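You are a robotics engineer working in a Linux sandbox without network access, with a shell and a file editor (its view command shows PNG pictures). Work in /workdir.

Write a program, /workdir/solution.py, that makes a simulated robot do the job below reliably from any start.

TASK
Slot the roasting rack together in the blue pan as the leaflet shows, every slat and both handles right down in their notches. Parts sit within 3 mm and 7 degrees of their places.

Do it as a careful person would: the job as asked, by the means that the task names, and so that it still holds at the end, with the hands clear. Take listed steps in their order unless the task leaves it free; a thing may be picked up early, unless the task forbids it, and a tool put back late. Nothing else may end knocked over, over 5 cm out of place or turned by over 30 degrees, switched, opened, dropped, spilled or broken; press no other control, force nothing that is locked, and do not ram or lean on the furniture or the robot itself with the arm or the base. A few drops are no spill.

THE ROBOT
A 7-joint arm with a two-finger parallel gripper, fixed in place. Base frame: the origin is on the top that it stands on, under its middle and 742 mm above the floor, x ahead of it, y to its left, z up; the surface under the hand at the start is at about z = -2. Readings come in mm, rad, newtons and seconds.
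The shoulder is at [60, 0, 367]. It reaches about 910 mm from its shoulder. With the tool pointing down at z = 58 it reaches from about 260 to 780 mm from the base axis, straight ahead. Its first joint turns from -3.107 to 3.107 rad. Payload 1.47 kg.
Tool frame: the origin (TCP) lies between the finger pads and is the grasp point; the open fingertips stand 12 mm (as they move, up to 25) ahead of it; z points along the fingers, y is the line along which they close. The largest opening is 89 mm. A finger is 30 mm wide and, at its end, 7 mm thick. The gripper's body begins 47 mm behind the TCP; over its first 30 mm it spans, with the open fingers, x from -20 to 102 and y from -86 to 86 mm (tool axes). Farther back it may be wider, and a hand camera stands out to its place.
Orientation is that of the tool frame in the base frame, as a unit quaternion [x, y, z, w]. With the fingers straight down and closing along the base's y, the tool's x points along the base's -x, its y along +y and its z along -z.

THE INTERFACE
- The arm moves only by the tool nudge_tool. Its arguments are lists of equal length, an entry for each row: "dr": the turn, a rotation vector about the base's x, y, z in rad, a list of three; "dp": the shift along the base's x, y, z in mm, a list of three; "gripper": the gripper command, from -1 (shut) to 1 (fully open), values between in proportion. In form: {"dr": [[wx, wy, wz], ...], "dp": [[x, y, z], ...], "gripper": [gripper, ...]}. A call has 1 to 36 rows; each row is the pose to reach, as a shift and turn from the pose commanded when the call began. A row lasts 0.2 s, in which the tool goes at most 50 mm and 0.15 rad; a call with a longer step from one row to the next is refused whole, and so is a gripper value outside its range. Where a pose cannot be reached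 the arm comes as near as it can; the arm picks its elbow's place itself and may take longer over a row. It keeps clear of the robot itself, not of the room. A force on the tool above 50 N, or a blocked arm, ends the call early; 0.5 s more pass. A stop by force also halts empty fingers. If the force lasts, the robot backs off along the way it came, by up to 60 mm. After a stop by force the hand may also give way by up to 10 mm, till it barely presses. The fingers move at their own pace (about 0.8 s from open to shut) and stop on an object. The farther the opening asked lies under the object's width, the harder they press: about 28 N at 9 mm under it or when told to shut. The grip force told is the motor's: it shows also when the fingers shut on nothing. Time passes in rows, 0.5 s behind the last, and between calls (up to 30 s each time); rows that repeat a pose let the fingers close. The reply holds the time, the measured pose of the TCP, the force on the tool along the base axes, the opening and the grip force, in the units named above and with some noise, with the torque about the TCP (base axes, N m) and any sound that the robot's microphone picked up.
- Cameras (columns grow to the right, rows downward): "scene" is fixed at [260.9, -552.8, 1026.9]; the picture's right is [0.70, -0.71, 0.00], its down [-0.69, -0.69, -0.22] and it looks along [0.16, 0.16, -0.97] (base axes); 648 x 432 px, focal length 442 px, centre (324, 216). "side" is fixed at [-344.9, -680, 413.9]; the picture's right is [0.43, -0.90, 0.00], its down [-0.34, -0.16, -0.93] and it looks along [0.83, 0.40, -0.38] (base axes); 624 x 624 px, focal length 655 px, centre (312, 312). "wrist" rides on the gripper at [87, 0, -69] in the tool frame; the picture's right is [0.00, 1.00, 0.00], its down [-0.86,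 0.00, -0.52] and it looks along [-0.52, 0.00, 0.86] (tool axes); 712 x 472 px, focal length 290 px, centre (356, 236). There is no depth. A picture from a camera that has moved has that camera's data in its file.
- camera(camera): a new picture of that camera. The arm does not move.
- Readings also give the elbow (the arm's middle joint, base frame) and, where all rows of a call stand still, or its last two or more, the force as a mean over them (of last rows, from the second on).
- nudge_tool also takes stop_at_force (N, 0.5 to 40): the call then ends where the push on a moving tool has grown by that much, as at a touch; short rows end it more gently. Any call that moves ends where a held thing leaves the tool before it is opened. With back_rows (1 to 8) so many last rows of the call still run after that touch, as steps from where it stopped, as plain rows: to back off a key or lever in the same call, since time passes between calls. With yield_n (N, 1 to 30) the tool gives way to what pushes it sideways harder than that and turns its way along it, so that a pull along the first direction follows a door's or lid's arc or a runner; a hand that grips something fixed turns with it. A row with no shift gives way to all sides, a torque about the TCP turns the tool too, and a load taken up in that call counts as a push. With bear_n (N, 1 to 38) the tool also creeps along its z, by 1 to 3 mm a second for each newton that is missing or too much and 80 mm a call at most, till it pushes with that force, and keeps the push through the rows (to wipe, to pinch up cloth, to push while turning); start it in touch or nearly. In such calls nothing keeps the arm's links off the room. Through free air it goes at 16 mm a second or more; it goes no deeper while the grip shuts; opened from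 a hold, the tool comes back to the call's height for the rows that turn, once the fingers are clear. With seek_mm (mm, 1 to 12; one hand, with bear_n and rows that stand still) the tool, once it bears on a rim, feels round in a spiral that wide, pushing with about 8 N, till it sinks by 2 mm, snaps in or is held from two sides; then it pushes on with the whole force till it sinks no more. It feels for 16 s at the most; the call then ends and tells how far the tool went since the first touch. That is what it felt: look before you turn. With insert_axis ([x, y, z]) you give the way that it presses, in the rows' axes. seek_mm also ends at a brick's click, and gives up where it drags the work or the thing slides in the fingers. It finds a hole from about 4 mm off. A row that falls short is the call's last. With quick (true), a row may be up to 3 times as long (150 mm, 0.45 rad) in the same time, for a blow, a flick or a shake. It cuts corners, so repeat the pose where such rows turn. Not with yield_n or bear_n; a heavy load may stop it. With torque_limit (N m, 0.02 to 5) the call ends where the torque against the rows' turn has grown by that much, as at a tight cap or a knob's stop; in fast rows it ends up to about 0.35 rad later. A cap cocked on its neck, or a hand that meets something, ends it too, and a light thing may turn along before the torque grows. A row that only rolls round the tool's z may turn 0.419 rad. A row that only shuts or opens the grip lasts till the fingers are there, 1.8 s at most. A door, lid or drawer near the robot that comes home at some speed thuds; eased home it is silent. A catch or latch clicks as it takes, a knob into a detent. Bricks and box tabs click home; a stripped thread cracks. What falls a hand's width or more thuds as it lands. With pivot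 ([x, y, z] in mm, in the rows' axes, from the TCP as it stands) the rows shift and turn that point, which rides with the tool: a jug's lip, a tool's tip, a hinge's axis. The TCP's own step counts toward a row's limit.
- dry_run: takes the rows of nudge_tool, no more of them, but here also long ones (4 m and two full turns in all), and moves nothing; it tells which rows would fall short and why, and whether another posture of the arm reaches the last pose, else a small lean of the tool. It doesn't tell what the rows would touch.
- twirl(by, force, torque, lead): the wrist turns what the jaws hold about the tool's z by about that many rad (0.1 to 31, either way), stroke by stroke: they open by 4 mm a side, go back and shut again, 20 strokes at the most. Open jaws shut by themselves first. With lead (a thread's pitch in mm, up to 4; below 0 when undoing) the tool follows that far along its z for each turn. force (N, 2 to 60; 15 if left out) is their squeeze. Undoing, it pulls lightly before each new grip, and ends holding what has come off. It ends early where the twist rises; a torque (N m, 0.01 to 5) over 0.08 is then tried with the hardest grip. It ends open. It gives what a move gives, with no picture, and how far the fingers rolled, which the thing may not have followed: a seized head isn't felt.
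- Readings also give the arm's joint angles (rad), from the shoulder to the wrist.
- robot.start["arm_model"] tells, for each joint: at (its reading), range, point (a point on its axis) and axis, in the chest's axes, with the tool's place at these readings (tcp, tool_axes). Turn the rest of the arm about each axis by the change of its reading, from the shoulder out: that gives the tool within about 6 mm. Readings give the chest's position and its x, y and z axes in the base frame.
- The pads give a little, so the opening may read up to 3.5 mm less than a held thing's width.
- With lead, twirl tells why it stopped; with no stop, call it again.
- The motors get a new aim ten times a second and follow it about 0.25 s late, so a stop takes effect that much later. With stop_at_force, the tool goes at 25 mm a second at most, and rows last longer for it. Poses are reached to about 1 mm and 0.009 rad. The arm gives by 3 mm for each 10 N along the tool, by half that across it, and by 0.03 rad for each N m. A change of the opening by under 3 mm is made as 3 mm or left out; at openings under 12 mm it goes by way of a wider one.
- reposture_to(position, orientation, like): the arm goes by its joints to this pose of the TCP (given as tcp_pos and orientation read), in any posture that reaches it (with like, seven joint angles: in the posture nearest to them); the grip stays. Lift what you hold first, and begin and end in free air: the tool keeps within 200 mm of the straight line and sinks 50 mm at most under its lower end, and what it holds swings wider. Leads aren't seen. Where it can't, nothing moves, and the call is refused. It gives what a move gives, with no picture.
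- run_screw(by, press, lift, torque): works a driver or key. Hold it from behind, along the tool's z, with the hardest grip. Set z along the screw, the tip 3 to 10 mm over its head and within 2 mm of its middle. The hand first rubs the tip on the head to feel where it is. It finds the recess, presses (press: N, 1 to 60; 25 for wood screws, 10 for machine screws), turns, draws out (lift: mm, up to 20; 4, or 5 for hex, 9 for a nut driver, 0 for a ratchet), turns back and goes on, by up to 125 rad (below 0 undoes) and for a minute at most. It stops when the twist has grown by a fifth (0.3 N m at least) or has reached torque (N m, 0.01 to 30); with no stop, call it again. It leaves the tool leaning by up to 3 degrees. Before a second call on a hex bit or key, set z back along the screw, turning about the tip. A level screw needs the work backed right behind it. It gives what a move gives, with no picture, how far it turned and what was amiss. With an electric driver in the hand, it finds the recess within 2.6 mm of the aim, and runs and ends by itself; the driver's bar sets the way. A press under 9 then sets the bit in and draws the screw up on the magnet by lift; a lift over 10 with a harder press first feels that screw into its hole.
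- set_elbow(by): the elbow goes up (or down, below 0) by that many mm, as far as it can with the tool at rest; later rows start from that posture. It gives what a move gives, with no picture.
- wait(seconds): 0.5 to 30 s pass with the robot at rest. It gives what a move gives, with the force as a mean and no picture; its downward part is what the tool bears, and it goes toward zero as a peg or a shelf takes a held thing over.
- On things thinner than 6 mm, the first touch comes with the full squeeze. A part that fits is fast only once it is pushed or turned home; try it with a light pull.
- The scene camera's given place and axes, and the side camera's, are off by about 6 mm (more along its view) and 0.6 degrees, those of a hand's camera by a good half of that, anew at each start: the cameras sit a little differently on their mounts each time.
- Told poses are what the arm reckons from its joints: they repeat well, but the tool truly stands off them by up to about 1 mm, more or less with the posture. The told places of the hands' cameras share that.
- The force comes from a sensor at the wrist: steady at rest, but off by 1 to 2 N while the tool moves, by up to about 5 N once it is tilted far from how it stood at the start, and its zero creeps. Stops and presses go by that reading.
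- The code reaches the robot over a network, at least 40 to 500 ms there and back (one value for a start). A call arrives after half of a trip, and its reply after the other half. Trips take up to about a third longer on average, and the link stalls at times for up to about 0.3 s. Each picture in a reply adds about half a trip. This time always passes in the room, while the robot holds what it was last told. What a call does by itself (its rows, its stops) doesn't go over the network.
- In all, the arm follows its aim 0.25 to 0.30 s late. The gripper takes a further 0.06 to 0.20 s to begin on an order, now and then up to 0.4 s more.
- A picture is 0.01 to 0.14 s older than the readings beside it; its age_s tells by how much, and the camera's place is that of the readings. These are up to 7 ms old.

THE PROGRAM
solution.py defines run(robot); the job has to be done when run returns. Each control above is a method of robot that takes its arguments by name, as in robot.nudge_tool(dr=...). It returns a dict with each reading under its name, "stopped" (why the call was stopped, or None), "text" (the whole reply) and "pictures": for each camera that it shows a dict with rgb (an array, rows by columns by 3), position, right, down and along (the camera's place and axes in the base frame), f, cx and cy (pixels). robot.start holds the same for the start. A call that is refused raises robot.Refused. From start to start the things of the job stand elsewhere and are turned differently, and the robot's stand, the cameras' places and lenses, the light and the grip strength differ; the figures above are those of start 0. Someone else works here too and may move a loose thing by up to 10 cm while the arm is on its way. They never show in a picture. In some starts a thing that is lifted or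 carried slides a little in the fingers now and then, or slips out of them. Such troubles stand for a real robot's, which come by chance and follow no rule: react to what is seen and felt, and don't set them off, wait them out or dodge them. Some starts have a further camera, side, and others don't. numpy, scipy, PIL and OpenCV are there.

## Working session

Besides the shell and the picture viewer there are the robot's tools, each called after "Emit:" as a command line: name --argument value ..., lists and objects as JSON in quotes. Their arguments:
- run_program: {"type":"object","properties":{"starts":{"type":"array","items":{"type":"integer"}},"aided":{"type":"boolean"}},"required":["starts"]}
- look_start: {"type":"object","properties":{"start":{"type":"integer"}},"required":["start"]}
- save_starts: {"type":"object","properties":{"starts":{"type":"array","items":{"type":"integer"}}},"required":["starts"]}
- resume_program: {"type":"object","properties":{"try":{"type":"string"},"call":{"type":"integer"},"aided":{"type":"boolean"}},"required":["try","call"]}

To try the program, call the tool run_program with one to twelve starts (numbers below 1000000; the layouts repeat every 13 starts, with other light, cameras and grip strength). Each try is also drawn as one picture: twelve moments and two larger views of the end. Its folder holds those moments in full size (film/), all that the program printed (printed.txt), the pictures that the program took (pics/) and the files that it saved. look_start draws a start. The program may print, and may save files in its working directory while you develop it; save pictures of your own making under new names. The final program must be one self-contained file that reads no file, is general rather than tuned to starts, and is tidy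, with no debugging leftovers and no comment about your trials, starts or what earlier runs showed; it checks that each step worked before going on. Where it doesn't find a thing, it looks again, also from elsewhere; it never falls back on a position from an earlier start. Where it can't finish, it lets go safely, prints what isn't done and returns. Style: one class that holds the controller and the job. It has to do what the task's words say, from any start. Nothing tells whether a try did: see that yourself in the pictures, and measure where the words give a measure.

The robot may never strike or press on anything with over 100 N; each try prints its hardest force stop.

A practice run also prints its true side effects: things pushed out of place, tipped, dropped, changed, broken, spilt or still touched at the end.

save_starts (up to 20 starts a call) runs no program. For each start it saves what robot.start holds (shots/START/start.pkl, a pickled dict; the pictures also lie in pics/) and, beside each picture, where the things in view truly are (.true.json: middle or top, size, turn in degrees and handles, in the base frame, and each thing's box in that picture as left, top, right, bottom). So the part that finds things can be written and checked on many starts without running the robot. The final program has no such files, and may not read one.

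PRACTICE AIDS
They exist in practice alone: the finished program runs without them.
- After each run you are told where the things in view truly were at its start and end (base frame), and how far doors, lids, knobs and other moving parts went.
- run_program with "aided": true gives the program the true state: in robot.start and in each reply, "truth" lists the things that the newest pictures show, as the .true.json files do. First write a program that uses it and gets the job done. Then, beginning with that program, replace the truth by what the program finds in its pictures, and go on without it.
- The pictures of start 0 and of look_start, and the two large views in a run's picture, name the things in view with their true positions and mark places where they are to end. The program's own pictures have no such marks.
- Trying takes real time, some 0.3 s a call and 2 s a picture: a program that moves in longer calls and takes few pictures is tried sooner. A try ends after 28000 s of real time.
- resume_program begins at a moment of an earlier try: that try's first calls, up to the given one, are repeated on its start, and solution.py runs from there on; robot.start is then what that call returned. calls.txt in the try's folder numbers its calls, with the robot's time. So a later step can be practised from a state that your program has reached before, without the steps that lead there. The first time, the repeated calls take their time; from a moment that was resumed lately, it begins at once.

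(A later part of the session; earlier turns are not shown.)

View /workdir/v/a.png

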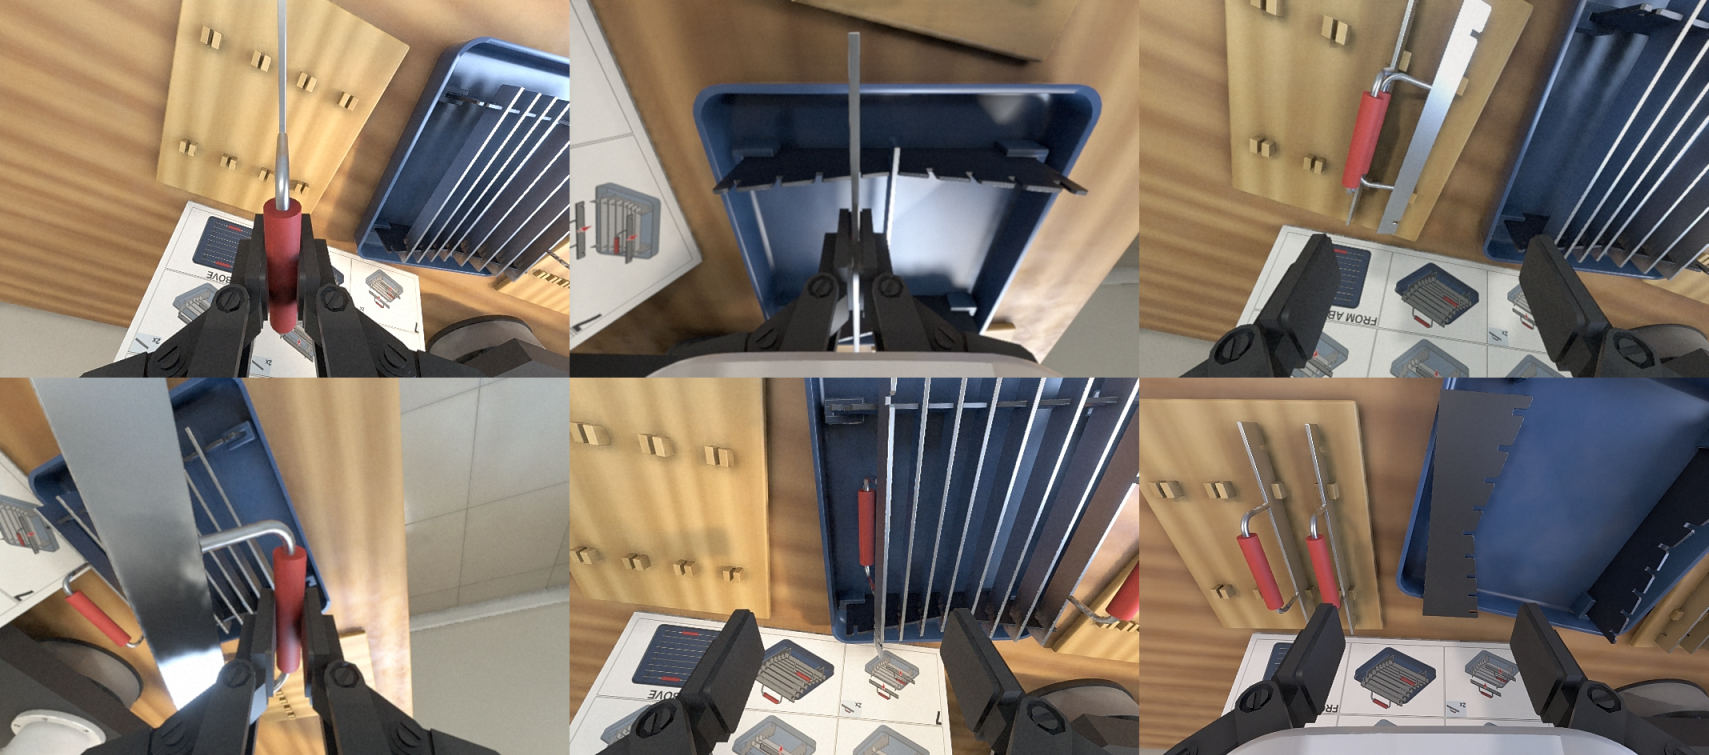

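```bash
cd /workdir && wc -l sol.py && sed -n 1,420p sol.py
```

```text
1742 sol.py
"""Slots the roasting rack together in the blue pan, in the leaflet's order.

Lengths are in mm, angles in rad, forces in N. A pose on the table is (x, y, yaw) in the base
frame. The x axis of a part runs along it, that of a board along its slots, and that of the pan
along its long side, as the slats will. Heights count from the table or from a part's lower edge.
"""
from contextlib import suppress
from itertools import product
from types import SimpleNamespace

import cv2
import numpy as np
from scipy import ndimage
from scipy.optimize import least_squares
from scipy.spatial.transform import Rotation

UP = np.array([0.0, 0.0, 1.0])

# The arm and the hand.
SHOULDER = np.array([60.0, 0.0, 367.0])
WRIST_BACK, WRIST_ASIDE, WRIST_REACH = 246.7, 76.0, 640.0
NEAREST, EASY_REACH = 205.0, (235.0, 694.0)
EASY_TWIST, MAX_TWIST = 2.4, 2.95
STAND = (-135.0, 135.0, -145.0, 230.0)
MAX_OPENING, FINGERTIP = 89.0, 24.0
GIVE_ACROSS, GIVE_ALONG, GIVE_TURN = 0.15, 0.35, 0.03
CARRY_HEIGHT, SURVEY_HEIGHT, HEADROOM = 200.0, 345.0, 100.0

# The pan, the boards and the parts.
RIM_HALF, RIM_HEIGHT, PAN_FLOOR = (147.1, 124.6), 36.0, 4.0
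BOARD_TOP, BLOCK_AT, HOLDER_HALF, MAX_SLANT = 12.0, 60.0, 8.0, 0.5
PLATE_AT, NOTCH_PITCH, NOTCH_RISE, LOWEST_SEAT = 95.0, 24.0, 5.43, 28.0
BAR_HEIGHT, RED_HEIGHT, MAX_ROLL = 22.0, 58.0, 0.08
MAP_CELL = 4.0
MAP_AXIS = np.arange(-1150, 1151, MAP_CELL)

# half: half length; top: height of the upper edge at the middle and at the end; crown: where
# shut fingertips land on the middle; grip: height of the TCP; entry: depth of the joint;
# balance: height of the centre of mass; probes: where it is pressed home (along, height).
PLATE = SimpleNamespace(name="plate", half=106.0, top=(42.0, 66.0), crown=45.4, grip=44.0,
                        thick=3.0, jaws=24.0, entry=19.0, balance=27.5, probes=[(0, 45.4)])
SLAT = SimpleNamespace(name="slat", half=114.0, top=(22.0, 22.0), crown=22.0, grip=29.0,
                       thick=3.0, jaws=19.0, entry=18.0, balance=11.0, probes=[(0, 22.0)])
HANDLE = SimpleNamespace(name="handle", half=114.0, top=(22.0, 22.0), crown=65.0, grip=58.0,
                         thick=14.0, jaws=34.0, entry=18.0, probes=[(-76, 22.0), (76, 22.0)])


class Unfinished(Exception):
    """A step could not be brought to a good end."""


class Astray(Unfinished):
    """A part is neither in the fingers nor where it belongs."""


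def wrap(angle):
    return (angle + np.pi) % (2 * np.pi) - np.pi


def heading(yaw):
    return np.array([np.cos(yaw), np.sin(yaw), 0.0])


def turn(vector):
    return Rotation.from_rotvec(vector).as_matrix()


def turn_between(old, new):
    return Rotation.from_matrix(new @ old.T).as_rotvec()


def upright(yaw):
    """The tool pointing down, with its x axis (the camera's side) along yaw."""
    ahead = heading(yaw)
    return np.column_stack([ahead, np.cross(-UP, ahead), -UP])


def bearing(point):
    return np.arctan2(point[1] - SHOULDER[1], point[0] - SHOULDER[0])


def radius(points):
    return np.linalg.norm(np.asarray(points)[..., :2] - SHOULDER[:2], axis=-1)


def within(point, near, far):
    """The point, moved along its bearing into the given ring round the shoulder."""
    flat = SHOULDER + heading(bearing(point)) * np.clip(radius(point), near, far)
    return np.array([flat[0], flat[1], point[2]])


def farthest(height):
    """How far from the shoulder the upright tool easily goes at that height."""
    return WRIST_ASIDE - 10 + np.sqrt(WRIST_REACH ** 2 - (height + WRIST_BACK - SHOULDER[2]) ** 2)


def lean_and_twist(point, rot):
    """Splits an orientation into its lean from upright and the roll that the wrist needs."""
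    axis = np.cross(-UP, rot[:, 2])
    sine = np.linalg.norm(axis)
    lean = axis * np.arctan2(sine, -rot[2, 2]) / max(sine, 1e-9)
    ahead = turn(-lean) @ rot[:, 0]
    return lean, wrap(bearing(point) - np.arctan2(ahead[1], ahead[0]))


def reachable(point, rot, twist=EASY_TWIST):
    wrist = point - WRIST_BACK * rot[:, 2] - SHOULDER
    along = wrist @ rot[:, 2]
    across = np.linalg.norm(wrist - along * rot[:, 2])
    return (np.hypot(across - WRIST_ASIDE, along) <= WRIST_REACH and np.hypot(*wrist[:2]) >= NEAREST
            and abs(lean_and_twist(point, rot)[1]) <= twist)


def strain(point, rot):
    """How unwelcome a pose is to the wrist; infinite where the arm cannot take it."""
    twist = abs(lean_and_twist(point, rot)[1])
    return 2 * twist + 40 * max(0, twist - EASY_TWIST) if reachable(point, rot, MAX_TWIST) else np.inf


def fingertip(opening):
    """How far the fingertips stand ahead of the TCP; they swing on an arc."""
    return FINGERTIP - 54.3 + np.sqrt(55.0 ** 2 - (opening / 2 - 9.0) ** 2)


def clearance(point, rot, opening, obstacles):
    """How far the hand, and the space between its fingers, keeps off the given points."""
    x, y, z = ((obstacles - point) @ rot).T
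    back = fingertip(opening) - z
    width = opening / 2 + np.interp(back, (5.5, 6.5, 45, 58, 75), (7, 14.5, 14.5, 29, 45))
    fingers = np.max([np.abs(x) - 16, np.abs(y) - width, -back], axis=0)
    body = np.max([np.abs(x - 31) - 71, np.abs(y) - 30, z + 47], axis=0)
    return np.minimum(fingers, body).min(initial=99.0)


def placed(pose, points):
    """Points given in a thing's own frame, in the frame in which it has that pose."""
    return np.asarray(points, float) @ turn(UP * pose[2]).T + [pose[0], pose[1], 0.0]


def shifted(pose, change):
    """A pose moved and turned in its own frame."""
    return np.array([*placed(pose, [change[0], change[1], 0.0])[:2], pose[2] + change[2]])


def relative(pose, points):
    """The inverse of placed."""
    return (np.asarray(points, float) - [pose[0], pose[1], 0.0]) @ turn(UP * pose[2])


def outline(half, count, corner=0.0):
    """Points along the four sides of a rectangle, and the outward normals there."""
    points, normals = [], []
    for axis in (0, 1):
        run = np.linspace(-1, 1, count) * (half[1 - axis] - corner)
        for side in (-1, 1):
            normal = np.eye(3)[axis] * side
            points.append(normal * half[axis] + np.outer(run, np.eye(3)[1 - axis]))
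            normals.append(np.tile(normal, (count, 1)))
    return np.vstack(points), np.vstack(normals)


def gap_between(thing, other, shift):
    """The clearance of two things once the first is shifted; below zero where they overlap."""
    gap = -np.inf
    for yaw in np.add.outer([thing.pose[2], other.pose[2]], [0, np.pi / 2]).ravel():
        extent = sum(np.abs(heading(yaw - t.pose[2])[:2]) @ t.half for t in (thing, other))
        apart = (thing.pose[:2] + shift - other.pose[:2]) @ heading(yaw)[:2]
        gap = np.maximum(gap, np.abs(apart) - extent)
    return gap


def grid(xs, ys, z):
    """Points indexed [x, y]; z is one height, or one for each x."""
    x, y = np.meshgrid(xs, ys, indexing="ij")
    return np.stack([x, y, np.zeros_like(x) + np.reshape(z, (-1, 1))], axis=-1)


def profile(kind, xs):
    """The heights of a part's lower and upper edge at places along it."""
    xs = np.abs(xs)
    upper = np.interp(xs, (0, kind.half), kind.top)
    if kind is not PLATE:
        return np.where(np.abs(xs - PLATE_AT) < 2.3, 8.0, 0.0), upper
    notch = np.round(xs / NOTCH_PITCH)
    notched = np.abs(xs - notch * NOTCH_PITCH) < 2.3
    return np.zeros_like(xs), np.where(notched, 32 + notch * NOTCH_RISE, upper)


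def skin(kind, step):
    """A part's surface in patches: their places, their normals as long as their areas, and
    whether they are dull rather than mirroring."""
    xs = np.arange(step / 2 - kind.half, kind.half, step)
    lower, upper = profile(kind, xs)
    rows = int(kind.top[0] / min(step, 7.0))
    patches = []
    for side in (-1, 1):
        patches += [(xs, side * 1.5, lower + share * (upper - lower),
                     0, side * step * (upper - lower) / rows, kind is PLATE)
                    for share in (np.arange(rows) + 0.5) / rows]
        patches += [(xs, side * 0.75, lower, -1.5 * step, 0, True),
                    (xs, side * 0.75, upper, 1.5 * step, 0, True)]
        if kind is HANDLE:
            red, post = xs[np.abs(xs) < 38], np.arange(BAR_HEIGHT + step / 2, RED_HEIGHT, step)
            for aside in (-5.25, -1.75, 1.75, 5.25):
                patches += [(red, aside, RED_HEIGHT, side * 3.5 * step, 0, True),
                            (red, 0, RED_HEIGHT + aside, 0, side * 3.5 * step, True)]
            patches += [(x, 0, post, 0, side * 5 * step, True) for x in (-50, 50)]
    x, y, z, up, out, dull = np.hstack([np.broadcast_arrays(*patch) for patch in patches])
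    return np.column_stack([x, y, z]), np.column_stack([0 * x, out, up]), dull


def contour(kind, step):
    """Points all round a part's middle plane, and the outward normals there."""
    xs = np.linspace(-kind.half, kind.half, 2000)
    lower, upper = profile(kind, xs)
    x, z = np.r_[xs, xs[::-1], xs[0]], np.r_[lower, upper[::-1], lower[0]]
    run = np.r_[0, np.cumsum(np.hypot(np.diff(x), np.diff(z)))]
    stations = np.arange(0, run[-1], step)
    points = np.column_stack([np.interp(stations, run, values) for values in (x, 0 * x, z)])
    return points, np.cross([0, 1, 0], np.gradient(points, step, axis=0))


def axes_of(picture):
    axes = np.column_stack([picture["right"], picture["down"], picture["along"]])
    return Rotation.from_matrix(axes).as_matrix()


def peak(values):
    """The index of the largest value, with its fraction."""
    i = int(np.argmax(values))
    if i in (0, len(values) - 1):
        return float(i)
    before, top, after = values[i - 1:i + 2]
    return i + 0.5 * (before - after) / min(before - 2 * top + after, -1e-9)


class RackBuilder:
    """The controller and the job."""

    def __init__(self, robot):
        self.robot = robot
        self.reading = robot.start
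        self.aim, self.aim_rot = self.tool()
        self.jaws = MAX_OPENING
        self.table = 0.0
        picture = robot.start["pictures"]["wrist"]
        self.camera_place = (picture["position"] - self.aim) @ self.aim_rot
        self.camera_axes = self.aim_rot.T @ axes_of(picture)
        self.mount = np.zeros(6)
        self.pan = SimpleNamespace(name="pan", half=RIM_HALF, pose=None, slid=np.zeros(3),
                                   slots=[])
        self.slat_board = self.new_board("slat board", 117.5, 31.0, 8.0, [SLAT] * 7)
        self.plate_board = self.new_board("plate board", 110.0, 50.0, 12.0,
                                          [HANDLE, HANDLE, PLATE, PLATE])
        self.things = [self.pan, self.slat_board, self.plate_board]
        self.seats = self.leaflet()
        self.surveys = []
        self.room_map = None
        self.held = None
        self.off_grip = np.zeros(3)
        self.last_seen = None
        self.dice = np.random.default_rng(0)

    @staticmethod
    def new_board(name, half_width, pitch, block_height, kinds):
        slots = [SimpleNamespace(y=pitch * (i - (len(kinds) - 1) / 2), kind=kind)
                 for i, kind in enumerate(kinds)]
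        return SimpleNamespace(name=name, half=(130.0, half_width), pose=None, slid=np.zeros(3),
                               slots=slots, block_height=block_height)

    @staticmethod
    def leaflet():
        """The parts' places in the pan: plates, slats from the middle outward, handles."""
        seats = [SimpleNamespace(kind=PLATE, at=np.array([side * PLATE_AT, 0, PAN_FLOOR]),
                                 yaw=np.pi / 2, done=False) for side in (1, -1)]
        for notch in (0, 1, -1, 2, -2, 3, -3, 4, -4):
            at = np.array([0, notch * NOTCH_PITCH, LOWEST_SEAT + abs(notch) * NOTCH_RISE])
            seats.append(SimpleNamespace(kind=HANDLE if abs(notch) == 4 else SLAT, at=at,
                                         yaw=0.0, done=False))
        return seats

    def note(self, *words):  # DEV
        pass  # DEV

    # ---------------------------------------------------------------- moving

    def tool(self):
        return (np.array(self.reading["tcp_pos"], float),
                Rotation.from_quat(self.reading["orientation"]).as_matrix())

    def world(self, pose, points):
        return placed(pose, points) + UP * self.table

    def follow(self, path, **options):
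        """Sends poses as rows and keeps track of the commanded pose. True if it was stopped."""
        for first in range(0, len(path), 36):
            rows = path[first:first + 36]
            self.reading = self.robot.nudge_tool(
                dp=[(point - self.aim).tolist() for point, _ in rows],
                dr=[turn_between(self.aim_rot, rot).tolist() for _, rot in rows],
                gripper=[2 * self.jaws / MAX_OPENING - 1] * len(rows), **options)
            if self.held and not self.grips(self.held.thick, MAX_OPENING):
                self.aim, self.aim_rot = self.tool()
                name = self.held.name
                self.forget_hold()
                raise Astray("a %s slipped out of the fingers" % name)
            if not self.reading["stopped"]:
                self.aim, self.aim_rot = rows[-1]
                continue
            way = rows[-1][0] - self.aim
            if options and way @ way > 0.01:
                share = (self.tool()[0] - self.aim) @ way / (way @ way)
                self.aim = self.aim + share * way
                self.aim_rot = turn(np.clip(share, 0, 1)
                                    * turn_between(self.aim_rot, rows[-1][1])) @ self.aim_rot
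            else:
                self.aim, self.aim_rot = self.tool()
            return True
        return False

    def move(self, point, rot=None, step=40.0, dwell=0, **options):
        """A straight move, by step mm a row. True if it was stopped."""
        rot = self.aim_rot if rot is None else rot
        way, spin = point - self.aim, turn_between(self.aim_rot, rot)
        count = int(max(np.linalg.norm(way) / step, np.linalg.norm(spin) / 0.13)) + 1
        shares = list(np.arange(1, count + 1) / count) + [1.0] * dwell
        return self.follow([(self.aim + s * way, turn(s * spin) @ self.aim_rot) for s in shares],
                           **options)

    def travel(self, point, rot, height=CARRY_HEIGHT):
        """Up, across and down to a pose in free air, the wrist rolling within its range."""
        level = max(self.table + height, point[2])
        far = farthest(level)
        start = within([*self.aim[:2], max(level, self.aim[2])], NEAREST, far)
        end = within([*point[:2], level], NEAREST, far)
        lean0, twist0 = lean_and_twist(self.aim, self.aim_rot)
        lean1, twist1 = lean_and_twist(point, rot)
        twist0 += 2 * np.pi * round((self.reading["joint angles"][6] - twist0) / (2 * np.pi))
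        shares = np.linspace(0, 1, 200)
        fine = [(self.aim + s * (start - self.aim), self.aim_rot) for s in shares]
        for s in shares:
            spot = within(start + s * (end - start), min(300.0, *radius([start, end])), far)
            yaw = bearing(spot) - twist0 - s * (twist1 - twist0)
            fine.append((spot, turn(lean0 + s * (lean1 - lean0)) @ upright(yaw)))
        fine += [(end + s * (point - end), rot) for s in shares]
        path = fine[:1]
        for here, ahead in zip(fine, fine[1:]):
            if (np.linalg.norm(ahead[0] - path[-1][0]) > 45
                    or np.trace(ahead[1] @ path[-1][1].T) < 1 + 2 * np.cos(0.14)):
                path.append(here)
        if self.follow(path[1:] + [(point, rot)] * 2):
            raise Unfinished("the arm was stopped on its way: " + self.reading["stopped"])
        if self.off_aim() > 1:
            self.unwind(point, rot)
        spot, spot_rot = self.tool()
        self.aim = self.aim + 0.3 * (spot - self.aim)
        self.aim_rot = turn(0.3 * turn_between(self.aim_rot, spot_rot)) @ self.aim_rot

    def off_aim(self):
        """How far the tool is from the commanded pose; 1 is more than free air explains."""
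        point, rot = self.tool()
        return max(np.linalg.norm(point - self.aim) / 5,
                   np.linalg.norm(turn_between(rot, self.aim_rot)) / 0.03)

    def unwind(self, point, rot):
        """Takes the pose with the elbow up and the wrist in the middle of its range."""
        like = [bearing(point), 0.2, 0.0, 2.0, 0.0, 1.0, lean_and_twist(point, rot)[1]]
        self.note('unwind', self.reading['joint angles'], self.off_aim())  # DEV
        try:
            self.reading = self.robot.reposture_to(
                position=point.tolist(), like=[float(angle) for angle in like],
                orientation=Rotation.from_matrix(rot).as_quat().tolist())
        except self.robot.Refused:
            if self.off_aim() > 1:
                raise Unfinished("the arm cannot reach a place that it needs") from None
            return
        self.aim, self.aim_rot = self.tool()

    def set_jaws(self, opening):
        self.jaws = opening
        self.move(self.aim, dwell=1)

    def load(self):
        """The force and the torque on the tool at rest."""
        self.move(self.aim, dwell=1)
        return np.array([*self.reading["ft_force"], *self.reading["torque"]])

    def grips(self, thickness, excess=3.0):
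        return max(1.2, thickness - 3.5) < self.reading["opening"] < thickness + excess

    def forget_hold(self):
        """Notes where the held part leaves the hand."""
        ahead = self.aim_rot[:, 0]
        middle = self.aim - self.off_grip[0] * ahead
        self.last_seen = np.array([*middle[:2], np.arctan2(ahead[1], ahead[0])])
        self.held, self.off_grip = None, np.zeros(3)

    def lower_to(self, height, force, step=2.0):
        """Goes down till it really presses on something, and tells how far above it ended."""
        free = self.reading["ft_force"][2]
        for _ in range(6):
            before = self.tool()[0][2]
            stopped = self.move(np.array([*self.aim[:2], height]), step=step,
                                stop_at_force=force)
            if (not stopped or before - self.tool()[0][2] < 0.5
                    or self.reading["ft_force"][2] - free > force / 2):
                break
        return self.tool()[0][2] - height

    # ---------------------------------------------------------------- seeing

    def look(self, camera="wrist"):
        return self.view_of(self.robot.camera(camera=camera)["pictures"][camera], camera)

    def view_of(self, picture, camera):
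        """A picture with its camera, the colour cues, and the hand blanked out."""
        rgb = np.asarray(picture["rgb"], np.float32)
        red, green, blue = np.moveaxis(cv2.GaussianBlur(rgb, (0, 0), 0.8) + 6, 2, 0)
        view = SimpleNamespace(
            on_hand=camera == "wrist", place=np.array(picture["position"], float),
```

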